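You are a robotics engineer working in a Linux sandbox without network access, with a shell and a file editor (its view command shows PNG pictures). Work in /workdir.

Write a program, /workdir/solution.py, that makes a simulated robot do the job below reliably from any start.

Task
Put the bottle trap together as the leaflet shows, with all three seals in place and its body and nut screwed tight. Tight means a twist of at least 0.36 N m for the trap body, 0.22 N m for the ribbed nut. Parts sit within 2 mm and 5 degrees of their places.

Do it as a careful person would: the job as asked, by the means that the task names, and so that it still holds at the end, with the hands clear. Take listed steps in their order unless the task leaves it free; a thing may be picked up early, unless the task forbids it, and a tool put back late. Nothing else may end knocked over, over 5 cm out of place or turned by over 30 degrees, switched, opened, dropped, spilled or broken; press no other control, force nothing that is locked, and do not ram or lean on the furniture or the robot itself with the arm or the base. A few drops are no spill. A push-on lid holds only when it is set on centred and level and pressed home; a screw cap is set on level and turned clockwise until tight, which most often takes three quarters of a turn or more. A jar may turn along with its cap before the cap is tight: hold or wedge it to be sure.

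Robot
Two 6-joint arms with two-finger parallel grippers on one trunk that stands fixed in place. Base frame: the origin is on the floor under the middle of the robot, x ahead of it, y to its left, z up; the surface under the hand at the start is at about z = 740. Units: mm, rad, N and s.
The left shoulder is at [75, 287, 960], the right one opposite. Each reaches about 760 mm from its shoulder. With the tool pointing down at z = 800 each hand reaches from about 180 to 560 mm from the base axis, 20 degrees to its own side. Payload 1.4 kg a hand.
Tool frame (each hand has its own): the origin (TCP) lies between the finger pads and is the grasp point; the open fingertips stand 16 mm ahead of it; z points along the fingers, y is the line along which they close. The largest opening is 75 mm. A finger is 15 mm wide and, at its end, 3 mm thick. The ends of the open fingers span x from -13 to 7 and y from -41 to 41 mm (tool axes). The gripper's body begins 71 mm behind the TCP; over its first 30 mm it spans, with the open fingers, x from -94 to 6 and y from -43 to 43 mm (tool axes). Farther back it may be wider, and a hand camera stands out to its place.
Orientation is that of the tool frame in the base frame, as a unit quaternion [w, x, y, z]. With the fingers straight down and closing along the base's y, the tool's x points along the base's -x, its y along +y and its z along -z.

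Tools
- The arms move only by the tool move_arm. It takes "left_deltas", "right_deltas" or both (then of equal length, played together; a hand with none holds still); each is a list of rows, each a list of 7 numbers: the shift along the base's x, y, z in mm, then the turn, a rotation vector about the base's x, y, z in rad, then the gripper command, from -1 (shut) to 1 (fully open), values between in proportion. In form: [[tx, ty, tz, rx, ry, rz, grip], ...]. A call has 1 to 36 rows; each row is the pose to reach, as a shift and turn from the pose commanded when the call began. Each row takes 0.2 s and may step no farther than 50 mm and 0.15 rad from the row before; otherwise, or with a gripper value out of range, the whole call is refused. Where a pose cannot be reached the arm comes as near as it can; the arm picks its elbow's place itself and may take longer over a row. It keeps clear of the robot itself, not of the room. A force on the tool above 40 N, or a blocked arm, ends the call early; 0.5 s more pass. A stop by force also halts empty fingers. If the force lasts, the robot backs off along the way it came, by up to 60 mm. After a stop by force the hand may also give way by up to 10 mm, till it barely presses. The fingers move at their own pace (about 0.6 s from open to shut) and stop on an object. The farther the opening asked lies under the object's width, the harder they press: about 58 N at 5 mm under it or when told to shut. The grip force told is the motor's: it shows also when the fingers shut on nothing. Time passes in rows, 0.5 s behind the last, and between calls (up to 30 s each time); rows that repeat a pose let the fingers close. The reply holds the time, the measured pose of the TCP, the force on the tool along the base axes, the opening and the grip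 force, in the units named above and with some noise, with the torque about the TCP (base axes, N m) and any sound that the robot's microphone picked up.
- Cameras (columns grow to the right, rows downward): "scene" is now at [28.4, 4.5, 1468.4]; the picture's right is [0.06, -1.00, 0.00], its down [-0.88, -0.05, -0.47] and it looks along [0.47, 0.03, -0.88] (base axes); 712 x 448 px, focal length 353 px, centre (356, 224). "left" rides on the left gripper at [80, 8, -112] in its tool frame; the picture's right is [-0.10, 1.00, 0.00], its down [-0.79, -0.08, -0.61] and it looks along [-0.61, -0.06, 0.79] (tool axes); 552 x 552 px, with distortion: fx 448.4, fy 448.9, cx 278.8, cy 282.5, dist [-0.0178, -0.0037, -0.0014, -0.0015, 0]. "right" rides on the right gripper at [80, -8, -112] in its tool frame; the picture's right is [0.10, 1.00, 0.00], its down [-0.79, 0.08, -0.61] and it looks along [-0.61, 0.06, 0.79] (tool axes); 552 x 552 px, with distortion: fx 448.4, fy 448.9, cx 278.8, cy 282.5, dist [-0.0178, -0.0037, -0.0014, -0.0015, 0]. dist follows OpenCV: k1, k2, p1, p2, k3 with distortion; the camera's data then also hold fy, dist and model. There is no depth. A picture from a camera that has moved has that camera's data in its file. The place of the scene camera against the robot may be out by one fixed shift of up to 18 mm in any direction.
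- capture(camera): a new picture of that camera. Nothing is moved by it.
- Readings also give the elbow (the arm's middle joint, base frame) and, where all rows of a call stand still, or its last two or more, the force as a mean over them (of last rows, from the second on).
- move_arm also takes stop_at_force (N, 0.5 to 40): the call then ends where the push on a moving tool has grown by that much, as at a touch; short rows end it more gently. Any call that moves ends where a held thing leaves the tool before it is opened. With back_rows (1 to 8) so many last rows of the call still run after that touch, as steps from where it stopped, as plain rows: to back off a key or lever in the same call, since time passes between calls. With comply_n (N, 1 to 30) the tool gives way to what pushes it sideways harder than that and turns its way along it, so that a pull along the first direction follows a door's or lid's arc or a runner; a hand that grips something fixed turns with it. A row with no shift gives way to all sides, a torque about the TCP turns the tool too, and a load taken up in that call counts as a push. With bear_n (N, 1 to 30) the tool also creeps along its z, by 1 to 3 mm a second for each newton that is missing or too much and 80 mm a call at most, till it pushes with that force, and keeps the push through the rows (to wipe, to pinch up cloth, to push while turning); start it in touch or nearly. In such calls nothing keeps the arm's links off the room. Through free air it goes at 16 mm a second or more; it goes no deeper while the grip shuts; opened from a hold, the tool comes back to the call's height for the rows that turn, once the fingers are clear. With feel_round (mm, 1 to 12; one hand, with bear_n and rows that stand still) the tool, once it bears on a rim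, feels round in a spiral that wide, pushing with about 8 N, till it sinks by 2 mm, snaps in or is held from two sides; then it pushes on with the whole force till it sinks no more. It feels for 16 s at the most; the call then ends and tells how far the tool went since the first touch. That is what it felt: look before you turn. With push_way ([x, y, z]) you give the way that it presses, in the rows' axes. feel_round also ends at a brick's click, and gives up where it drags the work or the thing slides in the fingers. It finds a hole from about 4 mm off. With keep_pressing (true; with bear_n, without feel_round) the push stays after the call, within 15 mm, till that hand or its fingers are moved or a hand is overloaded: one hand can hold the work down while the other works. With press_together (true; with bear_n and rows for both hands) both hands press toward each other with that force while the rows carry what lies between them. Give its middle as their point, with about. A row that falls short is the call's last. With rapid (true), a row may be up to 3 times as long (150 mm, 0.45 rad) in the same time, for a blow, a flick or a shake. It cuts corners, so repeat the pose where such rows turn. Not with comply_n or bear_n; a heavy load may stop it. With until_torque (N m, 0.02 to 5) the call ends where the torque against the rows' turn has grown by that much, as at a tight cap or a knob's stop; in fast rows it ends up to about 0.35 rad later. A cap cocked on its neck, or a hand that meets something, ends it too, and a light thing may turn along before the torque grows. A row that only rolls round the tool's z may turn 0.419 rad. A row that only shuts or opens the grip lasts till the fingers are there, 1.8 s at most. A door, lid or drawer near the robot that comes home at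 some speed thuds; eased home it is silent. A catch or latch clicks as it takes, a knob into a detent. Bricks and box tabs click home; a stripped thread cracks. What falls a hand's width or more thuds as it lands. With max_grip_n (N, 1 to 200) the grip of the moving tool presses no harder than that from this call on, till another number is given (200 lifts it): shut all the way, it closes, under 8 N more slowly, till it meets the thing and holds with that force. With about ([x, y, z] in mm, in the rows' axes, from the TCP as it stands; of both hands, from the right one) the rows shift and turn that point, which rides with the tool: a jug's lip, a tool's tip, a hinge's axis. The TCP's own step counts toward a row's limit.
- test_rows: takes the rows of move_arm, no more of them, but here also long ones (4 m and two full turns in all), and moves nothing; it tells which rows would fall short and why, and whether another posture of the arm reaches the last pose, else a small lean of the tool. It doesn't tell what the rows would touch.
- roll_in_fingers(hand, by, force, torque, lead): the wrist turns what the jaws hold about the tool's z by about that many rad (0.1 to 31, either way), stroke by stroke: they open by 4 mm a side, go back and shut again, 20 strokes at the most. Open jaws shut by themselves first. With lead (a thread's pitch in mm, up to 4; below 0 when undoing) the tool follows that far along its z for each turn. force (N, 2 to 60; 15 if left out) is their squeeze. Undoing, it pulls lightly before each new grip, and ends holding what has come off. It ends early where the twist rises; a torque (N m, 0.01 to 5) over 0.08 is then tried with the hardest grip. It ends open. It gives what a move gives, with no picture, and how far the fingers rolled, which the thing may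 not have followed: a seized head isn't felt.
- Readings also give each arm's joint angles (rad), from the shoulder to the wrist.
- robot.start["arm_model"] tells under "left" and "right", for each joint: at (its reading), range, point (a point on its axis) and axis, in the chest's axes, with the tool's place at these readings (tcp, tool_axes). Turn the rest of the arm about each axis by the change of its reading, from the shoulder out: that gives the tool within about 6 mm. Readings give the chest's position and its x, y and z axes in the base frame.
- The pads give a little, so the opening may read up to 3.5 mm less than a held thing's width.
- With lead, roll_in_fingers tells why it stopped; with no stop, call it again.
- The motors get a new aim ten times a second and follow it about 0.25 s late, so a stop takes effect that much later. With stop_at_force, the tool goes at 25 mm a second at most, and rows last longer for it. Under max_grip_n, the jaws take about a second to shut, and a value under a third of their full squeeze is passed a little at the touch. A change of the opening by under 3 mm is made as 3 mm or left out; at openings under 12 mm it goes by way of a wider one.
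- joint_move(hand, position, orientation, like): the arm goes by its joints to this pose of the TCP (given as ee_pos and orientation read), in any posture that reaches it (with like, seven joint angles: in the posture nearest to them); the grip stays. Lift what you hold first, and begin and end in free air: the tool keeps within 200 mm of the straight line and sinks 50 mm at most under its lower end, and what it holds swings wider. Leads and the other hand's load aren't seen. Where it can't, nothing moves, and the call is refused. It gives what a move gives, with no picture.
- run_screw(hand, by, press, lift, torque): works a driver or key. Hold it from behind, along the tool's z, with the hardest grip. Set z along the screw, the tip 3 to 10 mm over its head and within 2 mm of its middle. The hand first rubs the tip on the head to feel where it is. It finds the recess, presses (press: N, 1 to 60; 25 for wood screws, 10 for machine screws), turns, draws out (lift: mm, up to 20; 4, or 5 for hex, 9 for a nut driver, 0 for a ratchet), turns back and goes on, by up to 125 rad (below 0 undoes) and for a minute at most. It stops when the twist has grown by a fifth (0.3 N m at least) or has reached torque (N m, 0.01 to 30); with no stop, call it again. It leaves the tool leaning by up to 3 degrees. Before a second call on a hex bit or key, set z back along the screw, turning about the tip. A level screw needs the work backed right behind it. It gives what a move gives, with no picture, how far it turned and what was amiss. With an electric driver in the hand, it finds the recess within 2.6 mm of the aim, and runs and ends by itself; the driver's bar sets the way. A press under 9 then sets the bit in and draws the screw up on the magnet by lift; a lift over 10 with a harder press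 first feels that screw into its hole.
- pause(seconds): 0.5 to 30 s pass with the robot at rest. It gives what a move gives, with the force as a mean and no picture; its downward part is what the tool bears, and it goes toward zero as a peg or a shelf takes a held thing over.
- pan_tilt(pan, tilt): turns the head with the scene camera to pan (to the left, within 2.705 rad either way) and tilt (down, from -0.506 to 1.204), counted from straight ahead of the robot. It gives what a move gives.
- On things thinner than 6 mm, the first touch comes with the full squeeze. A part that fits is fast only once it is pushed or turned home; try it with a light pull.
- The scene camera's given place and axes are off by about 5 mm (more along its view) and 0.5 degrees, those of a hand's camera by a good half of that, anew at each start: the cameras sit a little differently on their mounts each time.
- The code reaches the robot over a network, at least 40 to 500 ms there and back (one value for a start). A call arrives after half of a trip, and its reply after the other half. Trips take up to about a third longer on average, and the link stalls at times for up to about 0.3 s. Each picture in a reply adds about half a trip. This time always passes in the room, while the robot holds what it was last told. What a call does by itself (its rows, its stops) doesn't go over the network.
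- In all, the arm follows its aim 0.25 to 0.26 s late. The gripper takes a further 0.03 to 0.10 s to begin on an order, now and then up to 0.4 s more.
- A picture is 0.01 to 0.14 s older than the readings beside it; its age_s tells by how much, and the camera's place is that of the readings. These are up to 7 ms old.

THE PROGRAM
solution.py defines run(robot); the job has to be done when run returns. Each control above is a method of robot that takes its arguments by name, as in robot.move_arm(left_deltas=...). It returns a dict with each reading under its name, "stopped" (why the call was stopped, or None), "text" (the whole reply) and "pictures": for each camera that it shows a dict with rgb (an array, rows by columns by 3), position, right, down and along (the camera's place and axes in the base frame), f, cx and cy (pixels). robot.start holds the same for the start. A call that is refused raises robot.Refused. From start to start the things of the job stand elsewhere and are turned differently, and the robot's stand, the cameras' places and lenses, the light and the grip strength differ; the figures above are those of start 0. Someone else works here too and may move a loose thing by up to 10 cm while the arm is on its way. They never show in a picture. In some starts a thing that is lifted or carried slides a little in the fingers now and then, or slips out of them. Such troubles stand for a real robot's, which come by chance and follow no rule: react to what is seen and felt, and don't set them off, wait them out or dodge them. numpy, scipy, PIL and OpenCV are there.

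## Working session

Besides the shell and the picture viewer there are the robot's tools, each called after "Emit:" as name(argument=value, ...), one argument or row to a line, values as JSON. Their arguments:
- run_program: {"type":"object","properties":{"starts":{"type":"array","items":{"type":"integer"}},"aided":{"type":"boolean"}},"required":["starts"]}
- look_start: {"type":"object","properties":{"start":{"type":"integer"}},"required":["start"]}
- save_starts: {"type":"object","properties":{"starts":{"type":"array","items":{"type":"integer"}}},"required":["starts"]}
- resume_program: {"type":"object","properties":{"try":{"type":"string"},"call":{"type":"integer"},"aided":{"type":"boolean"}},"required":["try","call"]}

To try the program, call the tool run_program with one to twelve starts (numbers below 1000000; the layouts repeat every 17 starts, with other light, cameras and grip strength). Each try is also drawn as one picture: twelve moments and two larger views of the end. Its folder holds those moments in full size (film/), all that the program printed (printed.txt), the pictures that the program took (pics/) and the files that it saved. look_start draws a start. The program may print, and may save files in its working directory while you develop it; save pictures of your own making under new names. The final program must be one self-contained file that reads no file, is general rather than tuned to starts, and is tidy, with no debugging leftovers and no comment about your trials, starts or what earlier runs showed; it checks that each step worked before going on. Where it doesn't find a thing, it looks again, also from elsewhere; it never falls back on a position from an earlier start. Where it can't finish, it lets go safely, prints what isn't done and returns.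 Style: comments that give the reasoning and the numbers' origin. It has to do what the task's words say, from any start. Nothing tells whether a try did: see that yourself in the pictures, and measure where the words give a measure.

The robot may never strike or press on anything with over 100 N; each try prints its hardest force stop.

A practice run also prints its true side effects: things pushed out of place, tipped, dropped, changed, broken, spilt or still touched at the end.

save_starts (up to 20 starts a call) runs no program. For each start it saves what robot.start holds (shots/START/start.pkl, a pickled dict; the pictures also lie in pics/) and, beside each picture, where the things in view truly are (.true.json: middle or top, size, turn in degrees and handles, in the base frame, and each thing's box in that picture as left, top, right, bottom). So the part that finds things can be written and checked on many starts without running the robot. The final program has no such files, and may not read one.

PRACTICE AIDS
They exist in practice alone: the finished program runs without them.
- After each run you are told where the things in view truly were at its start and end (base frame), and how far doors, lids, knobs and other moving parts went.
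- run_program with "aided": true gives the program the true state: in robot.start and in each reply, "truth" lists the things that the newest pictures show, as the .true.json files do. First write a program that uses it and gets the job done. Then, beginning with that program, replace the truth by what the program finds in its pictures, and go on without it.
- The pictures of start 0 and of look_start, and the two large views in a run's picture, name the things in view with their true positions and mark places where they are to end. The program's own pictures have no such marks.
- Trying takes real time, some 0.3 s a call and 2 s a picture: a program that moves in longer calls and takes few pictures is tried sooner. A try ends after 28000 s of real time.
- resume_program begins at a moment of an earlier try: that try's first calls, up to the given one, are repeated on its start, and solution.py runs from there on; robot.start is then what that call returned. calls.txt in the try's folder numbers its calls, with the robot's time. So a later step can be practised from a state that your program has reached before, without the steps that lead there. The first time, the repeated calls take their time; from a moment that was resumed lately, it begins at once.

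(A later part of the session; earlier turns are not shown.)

```bash
cd /workdir; cat src/f_rig.py
```

```text
# ---------------------------------------------------------------------------------------------------------------
# Moving and looking.

def paced(q, poses, shift, angle):
    """Rows along a fine path of joint angles, with steps up to shift (mm) and angle (rad), easing in and out."""
    steps = np.array([gap(a, b) for a, b in zip(poses[:-1], poses[1:])])
    way = np.r_[0, np.cumsum(np.maximum(np.linalg.norm(steps[:, :3], axis=1) / shift,
                                        np.linalg.norm(steps[:, 3:], axis=1) / angle) + 1e-6)]
    count, speeds = 1, np.zeros(1)
    while speeds.sum() < way[-1]:
        k = np.arange(count)  # no step under 2 mm: the arm does not answer to very small ones
        speeds, count = np.clip(np.minimum((k + 1) / 2.5, (count - k - 0.5) / 3), min(1, 2.2 / shift), 1), count + 1
    marks = np.cumsum(speeds) / speeds.sum() * way[-1]
    return np.stack([np.interp(marks, way, column) for column in q.T], axis=1)


def admissible(hand, rows):
    """Rows of joint aims within the joints' ranges, with steps split that are over the 50 mm or 0.15 rad allowed."""
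    rows = np.vstack([hand.aim, np.clip(rows, *(hand.kin.range + [0.01, -0.01]).T)])
    poses = hand.kin.forward(rows)[0]
    counts = [int(max(np.linalg.norm(step[:3]) / 47, np.linalg.norm(step[3:]) / 0.143)) + 1
              for step in map(gap, poses, poses[1:])]
    return np.vstack([np.linspace(a, b, count + 1)[1:] for a, b, count in zip(rows, rows[1:], counts)])


class Rig:
    """The robot with what it knows of itself and of the room."""
    # Boxes round the plate that carries the arms, their two turrets, and the head's mast, as the cameras show them.
    STAND = [((-300, -440, 795), (170, 440, 865)), ((25, 237, 860), (125, 337, 1000)),
             ((25, -337, 860), (125, -237, 1000)), ((-20, -50, 0), (90, 50, 1500))]
    WALL = 505.0, 380.0  # how far to the right of the board's middle, and of the robot's, it is free

    def __init__(self, robot):
        self.robot, self.world = robot, Filter()
        self.hands = [Hand(self.world, name, robot.start) for name in ("left", "right")]
        self.eyes = {hand.name: hand.eye for hand in self.hands}
        self.eyes["scene"] = Frame(self.world, GROUND, np.eye(4), np.zeros((6, 6)))
        self.board, self.leaflet = Thing(self.world, "board", BOARD), Thing(self.world, "leaflet", LEAFLET)
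        self.parts = {name: Thing(self.world, name, shape) for name, shape in PARTS.items()}

    def other(self, hand):
        return self.hands[hand is self.hands[0]]

    def family(self, part):
        """The part and all that is built together with it."""
        return [other for other in self.parts.values() if other.root() is part.root()]

    def skin(self, parts, frame):
        """Points on these parts, in the frame's axes."""
        skins = [moved(inv(frame.pose()) @ part.pose(), part.shape.skin) for part in parts]
        return np.vstack([np.zeros((0, 3)), *skins])

    def cargo(self, hand):
        """Points on what the hand carries, in tool axes."""
        return self.skin([part for part in self.parts.values() if part.root().parent is hand], hand)

    # -- Room

    def distance(self, points, but=()):
        """From points to the furniture, the robot's stand and the things that lie about."""
        near = [points[..., 2] - TABLE, *(box_distance(points, *box) for box in self.STAND)]
        if self.board.known:
            near.append(np.maximum(self.WALL[0] - moved(inv(self.board.pose()), points)[..., 0],
                                   self.WALL[1] + points[..., 1]))
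        # A part that is missing may be standing anywhere.
        near += [points[..., 2] - BOARD_TOP - np.ptp(self.skin(self.family(part), part)[:, 2])
                 for part in self.parts.values() if not part.known and part not in but]
        near = np.min(near, axis=0)
        for thing in [self.board, self.leaflet, *self.parts.values()]:
            if thing.known and thing not in but and thing.root().parent is GROUND:
                local = moved(inv(thing.pose()), points)
                # Only points that can come nearer than 40 mm matter.
                close = (local[..., 2] < 55 if thing is self.board else local[..., 1] > -90 if thing is self.leaflet
                         else np.sum(local ** 2, axis=-1) < (thing.shape.reach + 90) ** 2)
                near[close] = np.minimum(near[close], thing.shape.distance(local[close]))
        return near

    def clearance(self, hand, q, opening=None, cargo=np.zeros((0, 3)), but=()):
        centres, radii = hand.balls(q, hand.opening if opening is None else opening, cargo)
        return (self.distance(centres, but) - radii).min(axis=-1)

    def gaps_to_other(self, hand, centres, radii, stance=None):
        """From balls of one arm to the other arm, as it stands or at these joint angles."""
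        other = self.other(hand)
        theirs, large = other.balls(other.q if stance is None else stance, other.opening, self.cargo(other))
        squares = np.sum(centres ** 2, axis=-1)[..., None] + np.sum(theirs ** 2, axis=-1) - 2 * centres @ theirs.T
        return (np.sqrt(np.maximum(squares, 0)) - large).min(axis=-1) - radii

    def apart(self, hand, q, stance=None):
        return self.gaps_to_other(hand, *hand.balls(q, hand.opening, self.cargo(hand)), stance).min(axis=-1)

    # -- Moving

    def take_reply(self, reply):
        for hand in self.hands:
            hand.read(reply)
        self.reply = reply

    def drive(self, aims, **options):
        """Send rows of joint aims ({hand: rows}) as tool poses. Returns why it stopped early, if it did."""
        aims = {hand: admissible(hand, rows) for hand, rows in aims.items()}
        count = max(len(rows) for rows in aims.values())
        aims = {hand: np.vstack([rows] + [rows[-1]] * (count - len(rows))) for hand, rows in aims.items()}
        for part in np.array_split(np.arange(count), -(-count // 36)):
            deltas = {}
            for hand, rows in aims.items():
                start, spin, deltas[hand.name + "_deltas"] = hand.kin.forward(hand.aim)[0], np.zeros(3), []
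                for T in hand.kin.forward(rows[part])[0]:
                    short = Rotation.from_matrix(T[:3, :3] @ start[:3, :3].T).as_rotvec()
                    spin = min(short, short - 2 * np.pi * unit(short), key=lambda v: np.linalg.norm(v - spin))
                    deltas[hand.name + "_deltas"].append(np.r_[T[:3, 3] - start[:3, 3], spin, hand.grip].tolist())
            self.take_reply(self.robot.move_arm(**deltas, **options))
            stopped = self.reply["stopped"]
            for hand in self.hands:  # after a stop, both arms are commanded to where they are
                hand.aim = hand.q if stopped else aims[hand][part[-1]] if hand in aims else hand.aim
            if any(hand.load and not hand.holds() for hand in self.hands) or "left the tool" in (stopped or ""):
                raise Stuck("a part slipped out of the fingers")
            if stopped:
                return stopped

    def follow(self, paths, shift=42.0, angle=0.135, free=True):
        """Move along fine paths of joint angles ({hand: path}). Each joint's aim leads it by what friction holds
        it back. Where a move through free air ends off its goal, as under a load, that is booked to the last aim, from
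        which the next move is reckoned: little of a small miss, which is mostly chance, and most of a large one."""
        aims = {}
        for hand, path in paths.items():
            rows, aims[hand] = paced(path, hand.kin.forward(path)[0], shift, angle), []
            for step, row in zip(np.diff(np.vstack([hand.q, rows]), axis=0), rows):
                hand.way = np.clip(hand.way + step / (0.15 * DEG), -1, 1)
                aims[hand].append(row + hand.way * hand.FRICTION)
        stopped = self.drive(aims)
        if stopped:
            raise Stuck(stopped)
        for hand, path in paths.items():
            miss = np.linalg.norm((hand.poses(path[-1]) - hand.pose())[:3, 3])
            if free and miss < 25:  # more than that is an obstacle
                hand.aim = hand.aim + np.clip(miss / 6, 0.3, 0.8) * (0.6 if shift > 20 else 1) * (hand.q - path[-1])

    def line(self, hand, *goals):
        """Joint angles along straight lines through these true tool poses."""
        ends = [hand.pose(), *goals]
        path = hand.solve(np.array([between(a, b, share) for a, b in zip(ends[:-1], ends[1:])
                                    for share in np.linspace(0, 1, 12)]))
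        if hand.kin.leeway(path, 0.3).min() < -0.06:
            raise Stuck("a straight move leaves the reach of the arm")
        return path

    def glide(self, hand, *goals, speed=60.0, free=True):
        self.follow({hand: self.line(hand, *goals)}, speed * 0.2, min(0.13, speed * 0.002), free)

    def route(self, hand, goal):
        """A smooth path to these joint angles that keeps clear of everything, or None. It is a Bezier curve in
        joint space; its inner points are the ends raised, and then scattered more and more."""
        cargo, random = self.cargo(hand), np.random.default_rng(0)
        t = np.linspace(0, 1, 41)[:, None]
        weights = np.hstack([(1 - t) ** 3, 3 * t * (1 - t) ** 2, 3 * t * t * (1 - t), t ** 3])
        ends = np.array([hand.q, goal])
        ups = np.array([np.linalg.lstsq(hand.kin.jacobian(q) * np.r_[1, 1, 1, 50, 50, 50][:, None], np.r_[Z, 0, 0, 0],
                                        rcond=None)[0] for q in ends])
        for scatter in (0, 0.15, 0.3, 0.5, 0.7):
            heights = np.array(list(itertools.product((0, 60, 130, 220), repeat=2)))[..., None]
            inner = ends + np.diff(ends, axis=0) * [[1], [-1]] * (heights == 0) / 3 + heights * ups
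            inner = np.repeat(inner, 3 if scatter else 1, axis=0)
            inner = inner + scatter * random.standard_normal(inner.shape)
            paths = weights @ np.concatenate([np.tile(hand.q, (len(inner), 1, 1)), inner,
                                              np.tile(goal, (len(inner), 1, 1))], axis=1)
            paths = paths[hand.kin.leeway(paths).min(axis=1) >= min(0.02, hand.kin.leeway(ends).min() - 0.005)]
            for path in paths[np.argsort(np.linalg.norm(np.diff(paths, axis=1), axis=2).sum(axis=1))]:
                # 25 mm to spare on the way, for the arm cuts corners; near its ends no less than it has there.
                centres, radii = hand.balls(path, max(hand.opening, 37.5 * (hand.grip + 1)), cargo)
                have = np.minimum(self.distance(centres) - radii, self.gaps_to_other(hand, centres, radii) - 15)
                need = np.min([np.minimum(have[k], 12) - 1 + 0.12 * np.linalg.norm(centres - centres[k], axis=-1)
                               for k in (0, -1)], axis=0)
                if (have >= np.minimum(need, 25)).all():
                    return path

    def travel(self, hand, goals, then=(), first=True):
        """Go to the first of these joint angles to which there is a way, and tell whether there was one. If this arm
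        comes first, the other gives way where it would hinder that or the poses to follow."""
        for goal in goals:
            needs = np.array([goal, *(hand.solve(T) for T in then)])
            path = self.route(hand, goal) if not first or self.apart(hand, needs).min() > 40 else None
            if path is None and first and self.park(self.other(hand)):
                path = self.route(hand, goal)
            if path is not None:
                self.follow({hand: path})
                return True
        return self.park(hand) and self.travel(hand, goals, then, first)  # from its own side more ways are open

    def park(self, *hands):
        """Move arms out to their own sides, where they hide nothing from the head. Tells whether any moved."""
        goals = {hand: hand.solve(pose([250, 30 + hand.side * 330, 990], DOWN)) for hand in hands}
        paths = {hand: self.route(hand, goal) for hand, goal in goals.items() if np.abs(goal - hand.q).max() > 0.1}
        paths = {hand: path for hand, path in paths.items() if path is not None}
        if paths:
            self.follow(paths)
        return bool(paths)

    def relax(self, hand):
        """Aim the joints where they are, so that the arm does not spring when it is let go."""
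        hand.way = np.zeros(6)
        self.drive({hand: np.array([hand.q] * 2)})

    def fingers(self, hand, opening, **options):
        hand.grip = float(np.clip(opening / 37.5 - 1, -1, 1))
        return self.drive({hand: hand.aim[None]}, **options)

    # -- Looking

    def picture(self, camera):
        """A new picture, with the arms masked out."""
        data = self.robot.capture(camera=camera)["pictures"][camera]
        if camera == "scene":  # the task gives its place as off by up to 18 + 5 mm and half a degree
            self.eyes[camera].reset(GROUND, camera_pose(data), spread_of(10, 0.5))
        picture = Picture(data)
        picture.camera, picture.eye = camera, self.eyes[camera]
        self.mask(picture)
        return picture

    def mask(self, picture):
        view = inv(picture.eye.pose())
        for hand in self.hands:
            gripper, links = hand.hulls()
            for points in gripper + ([] if hand.name == picture.camera else links):
                picture.cover(moved(view, points), 4)

    def blockers(self, view, but):
        return [(part.shape, view @ part.pose()) for part in self.parts.values() if part.known and part is not but]

    def jolt(self, part, shift, degrees):
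        """The part may have moved by about this much, with all that is built together with it."""
        root = part.root()
        if root.standing:
            root.doubt(spread_of((shift, shift, 0), (0, 0, 2 * degrees)))
        else:
            lever = adjoint(inv(root.pose()) @ part.pose())
            root.doubt(lever @ spread_of(shift, degrees) @ lever.T)

    def fit(self, picture, thing):
        """The thing's best fit near its expected place, and the error that even a perfect one has."""
        prior, spread = self.world.expect(thing, picture.eye)
        # The outlines are good to 0.2 mm; on a part that is half a degree, and half a percent of its distance.
        floor = spread_of(0.2, 0.1 if thing is self.board else 0.5)
        if thing is not self.board:
            floor[:3, :3] += np.outer(*[0.005 * inv(prior)[:3, 3]] * 2)
        return match(picture, thing.shape, prior, spread + floor, self.blockers(inv(picture.eye.pose()), thing)), floor

    def measure(self, picture, thing, least=0.35, seek=False):
        """Fit a thing to the picture and take that in. Returns its quality, or None if it is not in view. With seek,
        a poor fit, or one over five standard deviations off, is tried again as if the thing had been pushed."""
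        if not thing.known:
            return None
        fit, floor = self.fit(picture, thing)
        if fit.count < 20 or fit.share < 0.15:
            return None
        if seek and (fit.quality < 0.5 or fit.surprise > 25):
            before = self.world.cov.copy()
            self.jolt(thing, 5, 8)
            wide = self.fit(picture, thing)[0]
            if wide.share > 0.3 and wide.quality > np.clip(fit.quality + 0.12, 0.42, 0.55):
                self.log("wide", thing.name, fit.quality, wide.quality, gap(fit.pose, wide.pose) / SS)
                fit = wide
            else:
                self.world.cov = before
        if fit.quality > 0.4:  # a thing in full view never fits worse than that
            thing.misses = 0
        elif fit.quality < 0.3 and fit.share > 0.6:
            thing.misses += 1
        if fit.quality < least or fit.surprise > 25:
            return 0.0
        self.world.observe(thing, picture.eye, fit.pose, fit.info, fit.pull, floor)
        return fit.quality

    def outlet_evidence(self, picture, roll):
        """How far a picture bears out the body's outlet, turned by this roll. Each of its edge points counts for it if
        it fits better than by chance, which is 0.3, and against it if not; hidden ones say nothing."""
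        body, view = self.parts["body"], inv(picture.eye.pose())
        T = view @ body.pose() @ roll
        fit = Fit(picture, body.shape, T, T, spread_of(1.5, (2, 2, 6)), self.blockers(view, body))
        return np.sum(fit.borne_out[fit.points[:, 0] > body.shape.radius + 1] - 0.3)

    def find_outlet(self, pictures, rolls, least):
        """Turn the body on the map by the best of these rolls, if the evidence for it is enough."""
        body, scores = self.parts["body"], [sum(self.outlet_evidence(one, roll) for one in pictures) for roll in rolls]
        self.log("outlet", np.argmax(scores), len(rolls), np.sort(scores)[-3:])
        if max(scores) > least:
            body.local = body.local @ rolls[np.argmax(scores)]
            body.doubt(spread_of(0, (0, 0, 8)))

    def look(self, camera, *things):
        """Take a picture and measure the board, these things, and the others that are in view."""
        picture = self.picture(camera)
        self.measure(picture, self.board)
        # A fit hardly follows the body's turn, so that is sought within 60 degrees whenever the outlet is missed.
        if self.parts["body"].known and self.outlet_evidence(picture, np.eye(4)) < 0:
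            self.find_outlet([picture], ROLLS[np.arange(-4, 5)], 10)
        seen = {thing: self.measure(picture, thing, seek=True) for thing in things}
        return {part: seen[part] if part in seen else self.measure(picture, part, 0.5) for part in self.parts.values()}

    def calibrate_mounts(self):
        """The fingers in the first pictures tell where each camera sits on its hand."""
        for hand in self.hands:
            prior, spread = self.world.expect(hand, hand.eye)
            fit = match(Picture(self.robot.start["pictures"][hand.name]), Fingers(hand.opening), prior, spread)
            if fit.quality > 0.5:
                self.world.observe(hand, hand.eye, fit.pose, fit.info, fit.pull, spread_of(0.3, 0.2))
```

```bash
cd /workdir; sed -n 1,350p src/i_job.py
```

```text
# ---------------------------------------------------------------------------------------------------------------
# The job.

# The leaflet's steps 2 to 8, after the cup has been stood up. Heights are those of the part's middle over that of
# its base: where its lower end comes to a narrow mouth, where it rests, and where it ends when screwed down.
# The twists (N m) are those asked for plus 0.2, twice what the joints' friction can add to the reading.
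Step = collections.namedtuple("Step", "base mouths rest home twist")
STEPS = {
    "seal": Step("cup", [28.2], 17.4, 17.4, None),
    "body": Step("cup", [70.0], 65.3, 59.5, 0.36 + 0.2),
    "tube": Step("body", [89.5, 73.2], -11.5, -11.5, None),
    "cone": Step("body", [44.8], 41.2, 41.2, None),
    "nut": Step("body", [54.0], 45.6, 38.4, 0.22 + 0.2),
    "pipe": Step("body", [89.0], 69.7, 69.7, None),
    "washer": Step("pipe", [43.6], 38.0, 38.0, None),
}
PITCH = 3.0
# The outlet swings round with a thread that is being started: this far out, and 13 mm over this height.
SWING, TALL = 59.0, BOARD_TOP + 50
HOLD = Grasp(-15.0, 55.5, 200, play=20)  # the cup by its ribs, against the twist


def clockwise(angles):
    return np.array([pose(rotation=turn(-Z * angle)) for angle in angles])


def height_over_cup(name):
    return 0.0 if name == "cup" else STEPS[name].home + height_over_cup(STEPS[name].base)


def lowest_held(name, tip):
    """How far down a part can be taken: to its rest, unless the fingertips come to the rim of its base before that."""
    return max(STEPS[name].rest - 1, PARTS[STEPS[name].base].half + 1.5 - tip)


class Fitter(Handler):
    def __init__(self, robot):
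        super().__init__(robot)
        self.cup = self.parts["cup"]
        # Names of the parts whose threads hold, that are tight, and that have yet to be seen on their seats.
        self.caught, self.tight, self.unchecked = set(), set(), set()
        self.shaken = False

    def base(self, part):
        return self.parts[STEPS[part.name].base]

    def placing(self, part):
        """The part's pose in the axes of its base."""
        return inv(self.base(part).pose()) @ part.pose()

    def undone(self):
        return [name for name, step in STEPS.items() if self.parts[name].parent is not self.parts[step.base]
                or name in self.unchecked or step.twist and name not in self.tight]

    def loose(self):
        """Names of the parts that lie on the assembly with nothing screwed on over them."""
        names = itertools.takewhile(lambda name: name not in self.caught, reversed(STEPS))
        return {name for name in names if self.parts[name].root() is self.cup}

    def handle(self, part):
        """The part by which this one is carried; for the cup, the uppermost that is screwed to it."""
        screwed = [self.parts[name] for name in STEPS if name in self.caught and part is self.cup]
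        return screwed[-1] if screwed else part

    def pin(self, frame, reference, T, shifts, tilt):
        """Take in, as if measured, that the frame has about this place and axis in the reference's axes."""
        seen = coaxial(self.world.relative(frame, reference)[0], T)
        self.world.observe(frame, reference, seen, np.linalg.inv(spread_of(shifts, (tilt, tilt, 1000))))

    # -- Where to build

    def arc(self, hand, part, T, tool):
        """The tool's poses on the longest arc through which the hand can turn the part at pose T clockwise."""
        poses = T @ clockwise(np.arange(0, 4 * np.pi, 0.1)) @ tool
        able = self.ease(hand, poses, GRASPS[part.name][0].opening, [part, *self.family(self.cup)]) > 0.2
        return max(np.split(poses, np.flatnonzero(~able)), key=len)[1:]

    def due(self):
        """The parts to be fitted before the assembly is moved again, which is when one has been screwed on."""
        names = self.undone()
        last = next((k for k, name in enumerate(names) if STEPS[name].twist), len(names))
        return [self.parts[name] for name in names[:last + 1]]

    def turn_worth(self, site):
        """How much of the wrist's 3.8 rad could be used to start the next thread with the cup at this pose."""
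        part = self.due()[-1]
        if not STEPS[part.name].twist:
            return 0.0
        T = raised(site, height_over_cup(part.name) + 25)  # it is lifted after the turn
        return min(max(len(self.arc(hand, part, T, GRASPS[part.name][0].plumb)) for hand in self.hands) / 10, 3.8)

    def fetch_worth(self, site):
        """How well the parts that are due could be taken, and be fitted from there, with the cup at this pose."""
        truly, worth = (self.cup.parent, self.cup.local), 0.0
        self.cup.parent, self.cup.local = GROUND, site
        for part in self.due():
            step = STEPS[part.name]
            low = lowest_held(part.name, GRASPS[part.name][0].tip) + 2
            if part.root() is not self.cup:
                target = raised(site, height_over_cup(step.base) + low)
                plan, = self.plans(part, [part.pose()], [target], step.mouths[0] + 20 - low)
                take = plan.ease if plan.ease > 0.3 else self.pick_plan(part).ease
                worth += np.clip(plan.worth, 0, 0.8) + 6 * np.clip(take, 0, 0.3)
        self.cup.parent, self.cup.local = truly
        return worth

    def upright(self):
        tilt = angle_between(self.board.pose()[:3, 2], self.cup.pose()[:3, 2])
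        return self.cup.known and not self.holder(self.cup) and tilt < 8 * DEG

    def stand_up(self):
        """Have the cup stand, with what is on it, where there is room and the next parts can be fitted."""
        hand, here, upright = self.holder(self.cup), inv(self.board.pose()) @ self.cup.pose(), self.upright()
        if upright and (self.loose() or any(each.load for each in self.hands)):
            return self.stands()  # moving it would spill what lies loose on it, or keep a busy hand waiting
        if not hand:
            self.put_down()
        handle = hand.load if hand else self.handle(self.cup)
        lift = (inv(self.cup.pose()) @ handle.pose())[2, 3]
        sites = self.stops(self.cup, 24)
        if hand:
            ease = np.array([self.roll_ease(hand, T, 25)[1].max() for T in raised(sites, lift)])
        else:
            ease = np.array([plan.ease for plan in self.plans(handle, [handle.pose()], raised(sites, lift))])
        worth = 3 * np.clip(ease, 0, 0.5) - 10 * (ease < 0.05)
        if upright and (np.abs(here[:2, 3]) < BOARD.HALF - 35).all():  # staying is a little better than any move
            sites, worth = np.r_[sites, [self.cup.pose()]], np.r_[worth, 1.8]
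        # Near the robot's middle line the second hand can come to look on.
        worth += np.minimum(self.room(self.cup, sites[:, :3, 3]), 100) / 70 - np.abs(sites[:, 1, 3]) / 300
        worth -= np.clip(SWING + 16 - self.room(self.cup, sites[:, :3, 3], TALL), 0, 30) / 6
        worth += [self.turn_worth(site) for site in sites]
        best = max(np.argsort(-worth)[:6], key=lambda k: worth[k] + self.fetch_worth(sites[k]))
        self.log("site", sites[best, :3, 3], self.room(self.cup, sites[best, None, :3, 3]), self.room(self.cup, sites[best, None, :3, 3], TALL), best, len(ease), worth[best])
        if best < len(ease):
            target = raised(sites[best], lift)
            self.set_down(hand or self.fetch(handle, target, 25), target)
            self.unchecked |= self.loose()
        self.stands()

    def stands(self):
        """The cup is seen to stand; the board tells its height and tilt better than any picture."""
        here = inv(self.board.pose()) @ self.cup.pose()
        if not self.upright():
            raise Stuck("the cup does not stand")
        floor = min((0, TABLE - BOARD_TOP), key=lambda height: abs(here[2, 3] - self.cup.shape.half - height))
        self.pin(self.cup, self.board, pose((*here[:2, 3], floor + self.cup.shape.half)), (1000, 1000, 0.4), 0.2)
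        self.cup.standing = True

    # -- Putting a part on

    def watch(self, hand, target, then=(), eye=None):
        """Bring the other hand's camera to look on. A camera judges depth poorly, so it goes to stand at right
        angles to this eye, or else to the working hand's."""
        other = self.other(hand)
        side = unit(np.cross(Z, (eye or hand.eye).pose()[:3, 3] - target))
        wish, stances = [0.6 * Z + side, 0.6 * Z - side], [hand.q, *(hand.solve(T) for T in then)]
        self.travel(other, self.viewpoints(other, target, (255, 290, 330, 380), wish, stances), first=False)

    def look_twice(self, hand, *things):
        """Look with both hands' cameras. Returns the better quality of each part."""
        views = [self.look(each.name, *things) for each in (self.other(hand), hand)]
        self.log("looks", [(thing.name, [view[thing] and round(view[thing], 2) for view in views]) for thing in things])
        return {part: max(view[part] or 0 for view in views) for part in views[0]}

    def aimed_over(self, hand, height):
        """The tool's pose that has its part on the axis of that part's base, at this height."""
        return self.aimed(hand, self.base(hand.load).pose() @ pose(height * Z))

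    def lower_end(self, part):
        """How far the part's lower end is off the axis of its base, and the standard deviation of that."""
        T, spread = self.world.expect(part, self.base(part))
        end = pose(-part.shape.half * Z)
        rate = adjoint(inv(end))[:2]
        return np.hypot(*(T @ end)[:2, 3]), np.sqrt(np.linalg.eigvalsh(rate @ spread @ rate.T)[-1])

    def align(self, hand, height):
        """Hold the part over its base at this height, centred to 0.8 mm: the closest fits have about that play.
        If the arm's scatter will not allow that, a little more has to do."""
        part, base, other = hand.load, self.base(hand.load), self.other(hand)
        for allowed in (0.8, 0.8, 0.8, 1.0, 1.2, 1.4, 1.6):
            self.jolt(base, 1, 1)
            self.jolt(part, 1, 1.5)
            seen = self.look_twice(hand, base, part)
            if not any(seen[member] for member in self.family(base)):
                raise self.lose(base)
            self.log("end", part.name, *self.lower_end(part))
            # The hand's own camera may not see the end of a long part, and one view alone errs by up to 5 mm.
            if self.lower_end(part)[1] > 0.75 and self.placing(part)[2, 3] < height + 8:
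                self.watch(hand, base.top(), [self.aimed_over(hand, self.lowest(hand))], other.eye)
                self.look(other.name, base, part)
                self.log("second", part.name, *self.lower_end(part), (other.eye.pose() - base.pose())[:3, 3])
            T = self.placing(part)
            self.log("align", part.name, T[:3, 3], (T @ [0, 0, -part.shape.half, 1])[:2], T[:2, 2] / DEG)
            centred = self.lower_end(part)[0] < allowed and T[2, 2] > np.cos(1.5 * DEG)
            if seen[part] and centred and T[2, 3] < height + 2:
                return
            if seen[part]:
                self.settle(hand, self.aimed_over(hand, height), 0.6)
        raise Stuck("the %s could not be centred" % part.name)

    def lower(self, hand, height):
        """Take the part down to this height. Tells whether it got there; on a rim the soft arm just lags behind."""
        self.glide(hand, self.aimed_over(hand, height), speed=30, free=False)
        self.log("lower", hand.load.name, height, self.placing(hand.load)[:3, 3], hand.force)
        return self.placing(hand.load)[2, 3] < height + 4

    def rock(self, hand, height, radius, degrees):
        """Aimed 4 mm under this height, the part's end goes three times round a circle, leaning outward."""
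        part, a = hand.load, np.arange(1, 25) * np.pi / 4
        ways = np.c_[np.cos(a), np.sin(a), 0 * a] * np.minimum(np.minimum(a, 2 * (a[-1] - a)) / 4, 1)[:, None]
        end = self.base(part).pose() @ pose((height - 4 - part.shape.half) * Z)
        poses = [end @ pose(radius * way, turn(degrees * DEG * np.cross(Z, way))) @ pose(part.shape.half * Z)
                 for way in ways]
        self.drive({hand: hand.solve(np.array([self.aimed(hand, T) for T in poses]))})

    def wiggle(self, hand, mouth):
        """Feel for the mouth on whose rim the part stands, and tell whether it went in."""
        part = hand.load
        self.rock(hand, mouth, 2, 3)
        self.jolt(self.base(part), 2, 1)
        self.look_twice(hand, self.base(part), part)
        self.log("wiggle", part.name, mouth, self.placing(part)[:3, 3])
        return self.placing(part)[2, 3] < mouth - 2

    def lowest(self, hand):
        """How far down the part can be taken, as it sits in the fingers."""
        corners = np.array([(x, y * hand.opening / 2, 16) for x in (-7, 7) for y in (-1, 1)])
        return lowest_held(hand.load.name, moved(inv(hand.load.pose()) @ hand.pose(), corners)[:, 2].min())

    def insert(self, hand):
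        """Bring the part through each mouth and as far down as the fingers can go."""
        name, mouths = hand.load.name, STEPS[hand.load.name].mouths
        if self.lowest(hand) > mouths[0]:  # a ring that has to fall all the way
            return self.align(hand, self.lowest(hand) + 0.5)
        for mouth in mouths:
            for _ in range(3):
                self.align(hand, mouth + 4.5)
                if self.lower(hand, max(mouth - 8, self.lowest(hand))) or self.wiggle(hand, mouth):
                    break
                self.glide(hand, self.aimed_over(hand, mouth + 4.5), speed=30)
            else:
                raise Stuck("the %s does not go in" % name)
        if self.placing(hand.load)[2, 3] > self.lowest(hand) + 4 and not self.lower(hand, self.lowest(hand)):
            raise Stuck("the %s does not go down" % name)

    def put_on(self, part):
        base, low = self.base(part), lowest_held(part.name, GRASPS[part.name][0].tip) + 2
        rise = STEPS[part.name].mouths[0] + 20 - low
        hand = self.holder(part) or self.fetch(part, raised(base.pose(), low), rise)
        T = self.carry(hand, raised(base.pose(), low), rise)
        self.watch(hand, base.top(), [T, T @ STANDOFF])
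        try:
            self.insert(hand)
        except Stuck:
            if hand.holds():
                self.glide(hand, raised(hand.pose(), max(low + rise - self.placing(part)[2, 3], 5)), speed=30)
            raise
        self.leave(hand)
        self.check_seat(hand, part)

    def leave(self, hand):
        """Let go of the part on its base and draw back. A ring can stay wedged on the finger that was in it, and is
        then put back and pried off against its base."""
        part, base = hand.load, self.base(hand.load)
        on_finger = pose(8 * np.sign(part.local[1, 3]) * Y) @ part.local
        self.unclasp(hand, hand.width + 16)
        for _ in range(3):
            self.deposit(part)
            self.glide(hand, hand.pose() @ STANDOFF)
            if not GRASPS[part.name][0].wall:
                return
            fit = match(self.picture(hand.name), part.shape, inv(hand.eye.local) @ on_finger, spread_of(1, 3))
            self.log("clings", part.name, fit.quality)
            if fit.quality < 0.5:
                return
            hand.load = part
            part.reset(hand, hand.eye.local @ fit.pose, spread_of(1, 2))
            self.unchecked.discard(part.name)
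            self.jolt(base, 5, 0)  # it may have been dragged along
            self.insert(hand)
            self.rock(hand, self.lowest(hand) - 2, 0, 6)
            hand.load = None
        self.deposit(part)

    def deposit(self, part):
        part.hang(self.base(part), 0)
        self.unchecked.add(part.name)

    def look_on(self, part, distance=210):
        """Bring both cameras to the part. Returns the nearer hand, which looks at it from 40 degrees off its axis."""
        target = part.top()
        hand = max(self.hands, key=lambda hand: hand.side * target[1])
        self.travel(hand, self.viewpoints(hand, target, (distance, distance + 50), Z - 0.8 * X))
        self.watch(hand, target)
        return hand

    def seated(self, hand, part):
        """Whether the part is seen on its seat; it may be anywhere between there and where it was left."""
        base, T, rest = self.base(part), self.placing(part), STEPS[part.name].rest
        spread = spread_of((1.5, 1.5, 1.5 + abs(T[2, 3] - rest) / 2), (4, 4, 5))
        part.reset(base, between(T, coaxial(T, pose(rest * Z)), 0.7), spread)
        part.hang(GROUND, 0)
        self.unchecked.discard(part.name)
        self.jolt(base, 1.5, 2)
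        # The tube vanishes in the body, so there only a clear sight of its flange above the rim speaks against it.
        hidden = part.name == "tube"
        seen = self.look_twice(hand, base) if hidden else self.look_twice(hand, base, part)
        T = self.placing(part)
        self.log("seat", part.name, seen[part], T[:3, 3] - rest * Z, T[:2, 2] / DEG)
        if not any(seen[member] for member in self.family(base)):
            if not seen[part]:
                self.deposit(part)
            raise self.lose(base)
        if hidden:
            return seen[part] < 0.55 or T[2, 3] < rest + 13
        if not seen[part]:
            raise self.lose(part)
        return np.linalg.norm(T[:3, 3] - rest * Z) < 3 and T[2, 2] > np.cos(6 * DEG)

    def check_seat(self, hand, part):
        """A part that is not on its seat will be picked up again, unless it is a ring that two strokes bring home."""
        strokes = 2 * (GRASPS[part.name][0].wall > 0)
        while not self.seated(hand, part):
            # A washer that overhangs the rim only rocks under the fingertips.
            if not strokes or np.hypot(*self.placing(part)[:2, 3]) > (10 if part.name == "seal" else 4):
                raise Stuck("the %s is not on its seat" % part.name)
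            hand, strokes = self.stroke(part), strokes - 1
        seat = coaxial(self.placing(part), pose(STEPS[part.name].rest * Z))
        part.reset(self.base(part), seat, spread_of((0.4, 0.4, 0.5), (0.7, 0.7, 3)))
        self.unchecked.clear()  # what lies under it is in place too

    def stroke(self, part):
        """Press shut fingertips on the side of a cocked ring that hangs on the rim, and draw it off: outward for the
        seal, which goes round its neck, and inward for the others. Returns the hand that did it."""
        base, T, wall = self.base(part), self.placing(part), GRASPS[part.name][0].wall
        outward = 1 if part.name == "seal" else -1
        high = base.pose()[:3, :2] @ unit(-wall * T[:2, 2] - outward * T[:2, 3])
        axis = part.pose()[:3, 2]
        top = part.top() + wall * unit(high - (high @ axis) * axis)
        tilts = np.arange(-45, 46, 15) * DEG
        poses = np.array([pose(top) @ ROLLS @ pose(rotation=DOWN @ turn(Y * tilt)) @ pose((7 * np.sign(tilt), 0, -16))
                          for tilt in tilts])
        liking = 0.3 * np.abs(poses[..., :3, 1] @ high) - 0.2 * np.abs(tilts)[:, None]  # narrow side to the rim
        options = []
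        for hand in self.hands:
            ease = self.access(hand, raised(poses, 5), (0, 0), 25, [part], not hand.load)
            worth = np.where(ease > 0, ease + liking, -1)
            options.append((worth.max(), hand, poses.reshape(-1, 4, 4)[worth.argmax()]))
```

```bash
cd /workdir; sed -n 351,700p src/i_job.py; cat src/j_run.py
```

```text
        worth, hand, T = max(options, key=lambda option: option[0])
        self.log("stroke", part.name, hand.name, worth, high, T[:3, 1], T[:3, 2])
        hand.grip, tool = -1.0 if worth > 0 else hand.grip, inv(part.pose()) @ T
        if worth <= 0 or not self.travel(hand, [hand.solve(T @ STANDOFF)], [T]):
            raise Stuck("the %s lies askew and out of reach" % part.name)
        self.watch(hand, top, [T, raised(T, 40)])
        for height in (20, 6):
            self.jolt(part, 1, 1)
            self.look_twice(hand, base, part)
            self.settle(hand, raised(part.pose() @ tool, height), 1.0)
        pressed = raised(part.pose() @ tool, -3)  # about 1 N
        self.glide(hand, pressed, speed=30, free=False)
        draw = np.hypot(*self.placing(part)[:2, 3]) + 3.5  # to the middle, and what the arm's friction swallows
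        self.glide(hand, pose(draw * outward * high) @ pressed, speed=30, free=False)
        self.glide(hand, raised(hand.pose(), 40))
        return hand

    # -- Screwing

    def start_thread(self, part):
        """Turn the part by one stroke while leaning on it. The light cup turns along, but by less, so that the thread
        catches; then all can be lifted by it."""
        grasp = GRASPS[part.name][0]
        arcs = {hand: self.arc(hand, part, part.pose(), grasp.plumb) for hand in self.hands}
        hand = max(self.hands, key=lambda hand: len(arcs[hand]) + 0.005 * hand.side * part.pose()[1, 3])
        if len(arcs[hand]) < 15:
            raise Stuck("no hand can turn the " + part.name)
        self.close_in(hand, part, grasp, inv(part.pose()) @ arcs[hand][0], arcs[hand][::8])
        self.clasp(hand, part, grasp, 200)
        stood = self.cup.pose()
        self.pass_to(part, hand)
        q = hand.solve(stood @ clockwise(0.1 * np.arange(len(arcs[hand]))) @ inv(stood) @ hand.pose())
        q = q[hand.kin.leeway(q) > 0.02]
        # The joints are springs: each is aimed as far beyond as its share of 7 N takes.
        aims = q - 7e-3 * hand.kin.jacobian(q)[:, 2] / hand.STIFFNESS
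        self.drive({hand: np.vstack([(hand.aim + aims[0]) / 2, aims[0], aims])})
        self.relax(hand)
        self.glide(hand, raised(hand.pose(), 25))
        self.check_thread(hand, stood)

    def check_thread(self, hand, stood):
        """The thread has caught if the cup has risen too from where it stood. Seen from the side, its height is good
        to 2 mm. If it has risen by less than the hand, the part has slid in the fingers and is put back."""
        part = hand.load
        self.watch(hand, stood[:3, 3] + 40 * Z)
        picture = self.picture(self.other(hand).name)
        self.measure(picture, self.board)
        view, spread = inv(picture.eye.pose()), spread_of((2, 2, 4), 2)
        fit = max((match(picture, self.cup.shape, view @ between(self.cup.pose(), stood, share), spread,
                         self.blockers(view, self.cup)) for share in (0, 0.5, 1)), key=lambda fit: fit.quality)
        seen = inv(view) @ fit.pose if fit.quality > 0.35 else self.cup.pose()
        rose, slid = (seen - stood)[2, 3], (self.cup.pose() - seen)[2, 3]
        self.log("lifted", part.name, fit.quality, rose, slid)
        if rose < 5:
            part.hang(hand, spread_of((0, 0, 3), 0))
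            self.cup.reset(GROUND, coaxial(stood, raised(seen, -rose)), spread_of((3, 3, 1), (1, 1, 10)))
        else:
            self.caught.add(part.name)
            part.doubt(spread_of((0, 0, 1.5), 0))
            if slid > 6:
                self.cup.reset(hand, inv(hand.pose()) @ raised(self.cup.pose(), -slid), spread_of(2, 2))
        if part.name == "nut":  # the body has turned along by an unknown angle
            self.find_outlet([picture, self.picture(hand.name)], ROLLS, -np.inf)
        if rose >= 5 and slid > 6:
            self.set_down(hand, stood)

    def present(self, hand):
        """Hold the assembly aslant before the chest, and take its cup with the other hand."""
        part, other = hand.load, self.other(hand)
        tool = inv(self.cup.pose()) @ hand.pose()
        options = []
        for x, y, z, lean, way in itertools.product((380, 420), (40, 80), (910, 940), (50, 65), (120, 135)):
            T = pose((x, -hand.side * y, z), turn(Z * hand.side * way * DEG) @ turn(Y * lean * DEG))
            arc, holds = self.arc(hand, part, T, tool), T @ HOLD.level
            ease = self.access(other, holds, HOLD.span, 0, self.family(part))
            if len(arc):
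                leeway = min(hand.kin.leeway(hand.solve(arc[len(arc) // 2])),
                             other.kin.leeway(other.solve(holds[ease.argmax()])))
                options.append((min(len(arc) / 38, 1) + ease.max() + leeway, arc[0]))
        if not self.travel(hand, [hand.solve(max(options, key=lambda option: option[0])[1])]):
            raise Stuck("no way to hold the trap up")
        holds = self.cup.pose() @ HOLD.level
        ease = self.access(other, holds, HOLD.span, 0, self.family(part))
        ease += np.minimum(other.kin.leeway(other.solve(holds)), 0.6)
        self.log("station", self.cup.pose()[:3, 3], self.cup.pose()[:3, 2], ease.max())
        self.close_in(other, self.cup, HOLD, HOLD.level[ease.argmax()])
        self.clasp(other, self.cup, HOLD, HOLD.force)
        self.pass_to(self.cup, other)

    def roll_path(self, hand, T, axis, way):
        """Joint angles at every 0.02 rad while the tool turns from pose T about the axis, as far as the wrist goes."""
        q = hand.solve(axis @ clockwise(way * 0.02 * np.arange(300)) @ inv(axis) @ T)
        return q[:20 + np.argmax(hand.kin.leeway(q[20:]) < 0.05)]

    def regrip(self, hand, part):
        """Turn the open hand back and take the part again."""
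        grasp = GRASPS[part.name][0]
        self.jolt(self.cup, 1, 4)  # a stroke swings the cup in the other hand's fingers by some degrees
        self.look_twice(hand, self.cup, part)
        path = self.roll_path(hand, coaxial(hand.pose(), part.pose() @ grasp.plumb), part.pose(), -1)
        self.follow({hand: np.vstack([hand.q, path[::4]])})
        self.clasp(hand, part, grasp, 200)

    def wind(self, hand, part):
        """Turn the part till its twist is reached or the wrist is at its end, and tell which. It runs on till the
        torque rises, and is then tightened in steps, reading the twist at both wrists."""
        axis, wanted = part.pose(), STEPS[part.name].twist
        path = self.roll_path(hand, hand.pose(), axis, 1)
        k, twist = 0, 0.0
        while twist < wanted and k < len(path) - 1:
            if twist < 0.15 and k < len(path) - 6:
                self.drive({hand: path[k + 5::5]}, until_torque=0.2)
                k = np.abs(path[:, 5] - hand.q[5]).argmin()
            # Thread and arms together give way by a radian for 1.6 to 2.5 N m.
            k = min(k + int(np.clip((wanted - twist) / 2.5 / 0.02, 1, 6)), len(path) - 1)
            self.drive({hand: path[[k, k]]})
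            twist = (hand.moment - self.other(hand).moment) @ axis[:3, 2] / 2
            self.log("wind", k * 0.02 / DEG, twist, hand.moment @ axis[:3, 2])
        turned = abs(hand.q[5] - path[0, 5])
        part.local = part.local @ pose(-PITCH * turned / (2 * np.pi) * Z, turn(-Z * turned))
        part.doubt(spread_of((0, 0, 0.3), (0, 0, 4)))
        return twist >= wanted

    def tighten(self, part):
        if not any(hand.load is self.cup for hand in self.hands):
            self.present(self.holder(part))
        hand, keeper = sorted(self.hands, key=lambda hand: hand.load is self.cup)
        for _ in range(8):  # about four strokes are needed
            if not hand.load:
                self.regrip(hand, part)
            if self.wind(hand, part):
                break
            self.unclasp(hand, GRASPS[part.name][0].opening)
        else:
            raise Stuck("the %s does not get tight" % part.name)
        self.relax(hand)
        self.hand_over(keeper)
        # A thread that has been started askew gets tight early.
        self.log("tight", part.name, part.local[:3, 3])
        home = coaxial(part.local, pose(STEPS[part.name].home * Z))
        part.reset(part.parent, home, spread_of((0.3, 0.3, 1.5), (0.3, 0.3, 6)))
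        self.look_twice(hand, self.cup, part)
        self.log("home", part.name, part.local[:3, 3])
        if part.local[2, 3] > (home[2, 3] + STEPS[part.name].rest) / 2:
            raise Stuck("the %s binds before it is home" % part.name)
        self.pin(part, part.parent, home, 0.3, 0.3)
        self.tight.add(part.name)

    # -- The whole

    def take_stock(self):
        """After a mishap: see what the hands still hold."""
        self.take_reply(self.robot.pause(seconds=1))
        dropped = {hand: hand.load for hand in self.hands if hand.load and not hand.holds()}
        for hand in dropped:
            hand.load = None
        for part in dropped.values():
            if self.holder(part):
                self.pass_to(part, self.holder(part))
            else:
                self.lose(part)
        for hand, part in dropped.items():
            self.fingers(hand, GRASPS[part.name][0].opening)

    def find_on_base(self, part):
        """A part that fell on its base may be on its seat, or lean in the mouth with its end 8 mm under the rim."""
        base, step, half = self.base(part), STEPS[part.name], part.shape.half
        hand, pictures = self.look_on(base, 300), []
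        self.jolt(base, 4, 0)
        if not any(map(self.look_twice(hand, base).get, self.family(base))):
            raise self.lose(base)
        for each in (hand, self.other(hand)):
            pictures.append(self.picture(each.name))
            pictures[-1].view = inv(each.eye.pose()) @ self.board.pose()
        leans = [np.eye(3)] + [R @ turn(X * tilt * DEG) for tilt in (12, 24, 36, 48) for R in yaws(12)]
        poses = [pose(step.rest * Z)] + [pose(step.mouths[0] * Z) @ FLIP] * (part.name in ONE_WAY)
        poses += [pose((step.mouths[0] - half) * Z, R) @ pose(max(half - 8, 0) * Z) for R in leans]
        guesses = [Guess(part, coaxial(part.pose(), base.pose() @ T)) for T in poses]
        for picture in pictures + pictures[:1]:
            for guess in guesses:
                self.test(guess, picture, True)
            guesses = sorted(guesses, key=Guess.score)[-8:]
        self.log("on base", part.name, [round(g.score(), 2) for g in guesses], (inv(base.pose()) @ guesses[-1].pose)[:3, 3] - step.rest * Z, (inv(base.pose()) @ guesses[-1].pose)[:2, 2] / DEG)
        if guesses[-1].score() > 0.47:
            self.put_on_map(part, guesses[-1].pose)
        elif part.name == "tube" and self.grey_inside(pictures[0]):
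            self.put_on_map(part, base.pose() @ poses[0])
        if part.known and np.linalg.norm(self.placing(part)[:3, 3] - step.rest * Z) < 12 and not self.upside_down(part):
            self.deposit(part)

    def grey_inside(self, picture):
        """Whether the tube is in the body. That makes the mouth 8 % bluer than its rim; empty, it is 10 % redder."""
        body = self.parts["body"]
        view, circle = inv(picture.eye.pose()) @ body.pose(), ROLLS[:, :3, 0]
        tints = []
        for radii in ((4, 8, 11, 14), (21,)):
            points = np.vstack([r * circle for r in radii]) + body.shape.half * Z
            red, _, blue = picture.colours(picture.project(moved(view, points))).mean(axis=0)
            tints.append(blue / red)
        self.log("tint", tints[0] / tints[1], angle_between(inv(view)[:3, 3] - 41 * Z, Z) / DEG)
        return tints[0] > tints[1]

    def audit(self):
        """A part that two pictures in a row should have shown, and did not, has been moved."""
        for part in self.parts.values():
            if part.misses > 1 and part.known:
                self.log("audit", part.name)
                part.misses = 0
                if part.name in self.loose():
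                    self.unchecked.add(part.name)
                else:
                    self.lose(part)

    def recover(self, lost):
        """Find the parts that have not been seen yet, else the first of the lost ones."""
        new, part, body = [part for part in lost if part.lost_at is None], lost[0], self.parts["body"]
        if new:
            return self.find(new)
        if part.name == self.undone()[0] and self.upright():
            x, y, z = moved(inv(self.base(part).pose()), part.lost_at)
            if np.hypot(x, y) < 60 and z > STEPS[part.name].rest - 10:
                self.find_on_base(part)
        if not part.known:
            self.find([body if part is body.root() else part], part.lost_at)  # the body hides the cup under it
        if part is self.cup and self.loose():
            # A part on a thread is tried by turning it. It covers the others, which stay in unless all falls over.
            if not (self.upright() and any(STEPS[name].twist for name in self.loose())):
                self.unchecked |= self.loose()
            if self.upright():
                self.stands()
        if self.cup.standing and len(lost) == 1 and "nut" not in self.caught:
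            self.make_room()

    def make_room(self):
        """Move the tall parts away that have come to stand where the outlet is yet to swing."""
        for part in (self.parts["tube"], self.parts["pipe"]):
            skin = self.skin([part], GROUND)
            near = np.linalg.norm((skin - self.cup.pose()[:3, 3])[:, :2], axis=1) < SWING + 5
            if part.name in self.undone()[1:] and (near & (skin[:, 2] > TALL)).any():
                self.put_aside(part)

    def put_aside(self, part):
        """Move a part, with what is built on it, to a roomy place."""
        self.put_down()
        handle = self.handle(part)
        stops = self.stops(handle, 4, 0 if part is self.cup else 2)
        plans = self.plans(handle, [handle.pose()], stops, grasps=None)
        plan, stop = max(zip(plans, stops), key=lambda move: move[0].worth)
        self.log("put aside", part.name, plan.ease, stop[:3, 3])
        if plan.ease > 0:
            if part is self.cup:
                self.unchecked |= self.loose()
            self.set_down(self.pick(handle, plan), stop)

    def advance(self):
        """Do the first thing that is still to do."""
        self.audit()
        part = self.parts[self.undone()[0]]
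        lost = [other for other in self.parts.values() if other is other.root() and not other.known]
        if not self.leaflet.known:
            self.begin()
        elif lost:
            self.recover(lost)
        elif self.unchecked:
            top = self.parts[max(self.unchecked, key=list(STEPS).index)]
            self.check_seat(self.look_on(top), top)
        elif part.name in self.caught and self.holder(part):
            self.tighten(part)
        elif not self.cup.standing:
            self.stand_up()
        elif part.parent is self.base(part):
            self.start_thread(part)
        elif self.upside_down(part):
            self.turn_over(part)
            self.put_down()
        else:
            self.put_on(part)

    def put_down(self):
        """Put down whatever is held."""
        for hand in self.hands:
            if hand.load and self.other(hand).load and self.other(hand).load.root() is hand.load:
                self.hand_over(hand)
        for hand in self.hands:
            if hand.load:
                stops = self.stops(hand.load, 14, 4)
                ease = np.array([self.roll_ease(hand, T, 25)[1].max() for T in stops])
                standing = stops[:, 2, 2]  # is better than lying
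                self.set_down(hand, stops[np.argmax(np.minimum(ease, 0.1 + 0.4 * standing))])

    def start_afresh(self):
        """Empty the hands, clear the way to what they need next, and think again about where the cup should stand."""
        self.cup.standing = False
        self.put_down()
        part = self.parts[self.undone()[0]] if self.upright() else self.handle(self.cup)
        if all(other.known for other in self.parts.values()) and self.pick_plan(part).ease < 0.15:
            spot = (part.pose() @ GRASPS[part.name][0].plumb)[:3, 3]
            gaps = {other: np.linalg.norm(self.skin(self.family(other), GROUND) - spot, axis=1).min()
                    for other in self.parts.values() if other is other.root() and other is not part.root()}
            if min(gaps.values(), default=np.inf) < 130:  # as far as the gripper's body reaches
                self.put_aside(min(gaps, key=gaps.get))

    def let_go(self):
        """The last resort: sink straight down till hand or load nearly touches something, and open."""
        for hand in self.hands:
            if hand.load:
                poses = np.array([raised(hand.pose(), -depth) for depth in range(0, 300, 4)])
                q = hand.solve(poses)
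                clear = (self.clearance(hand, q, cargo=self.cargo(hand)) > 0) & (hand.kin.leeway(q) > 0)
                self.glide(hand, poses[max(clear.argmin() - 1, 0)], speed=30)
                self.release(hand)

    def attempt(self, action):
        """Tells whether the action went through. After one that did not, stock is taken first."""
        try:
            if self.shaken:
                self.take_stock()
            self.shaken = False
            action()
        except (Stuck, self.robot.Refused, ValueError) as mishap:
            print("Mishap:", mishap)
            self.log("TROUBLE", repr(mishap), isinstance(mishap, ValueError) and traceback.format_exc())
            self.shaken = True
        return not self.shaken

    def finish(self):
        """Leave nothing in the hands, and take them away."""
        for part in self.parts.values():
            part.found = True  # nothing more is sought, so what is missing is taken to be where it was last
        if not (self.attempt(self.put_down) or self.attempt(self.put_down)):
            self.attempt(self.let_go)
        self.attempt(lambda: self.park(*self.hands))

    def work(self):
        mishaps = in_a_row = 0
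        while self.undone() and mishaps < 15 and self.vain_searches < 3:
            in_a_row = 0 if self.attempt(self.advance) else in_a_row + 1
            mishaps += in_a_row > 0
            if in_a_row and in_a_row % 2 == 0:
                self.attempt(self.start_afresh)
        self.finish()


def run(robot):
    fitter = Fitter(robot)
    fitter.work()
    undone = fitter.undone()
    print("Not done: fitting the " + ", the ".join(undone) if undone else "The trap is assembled and tight.")
```

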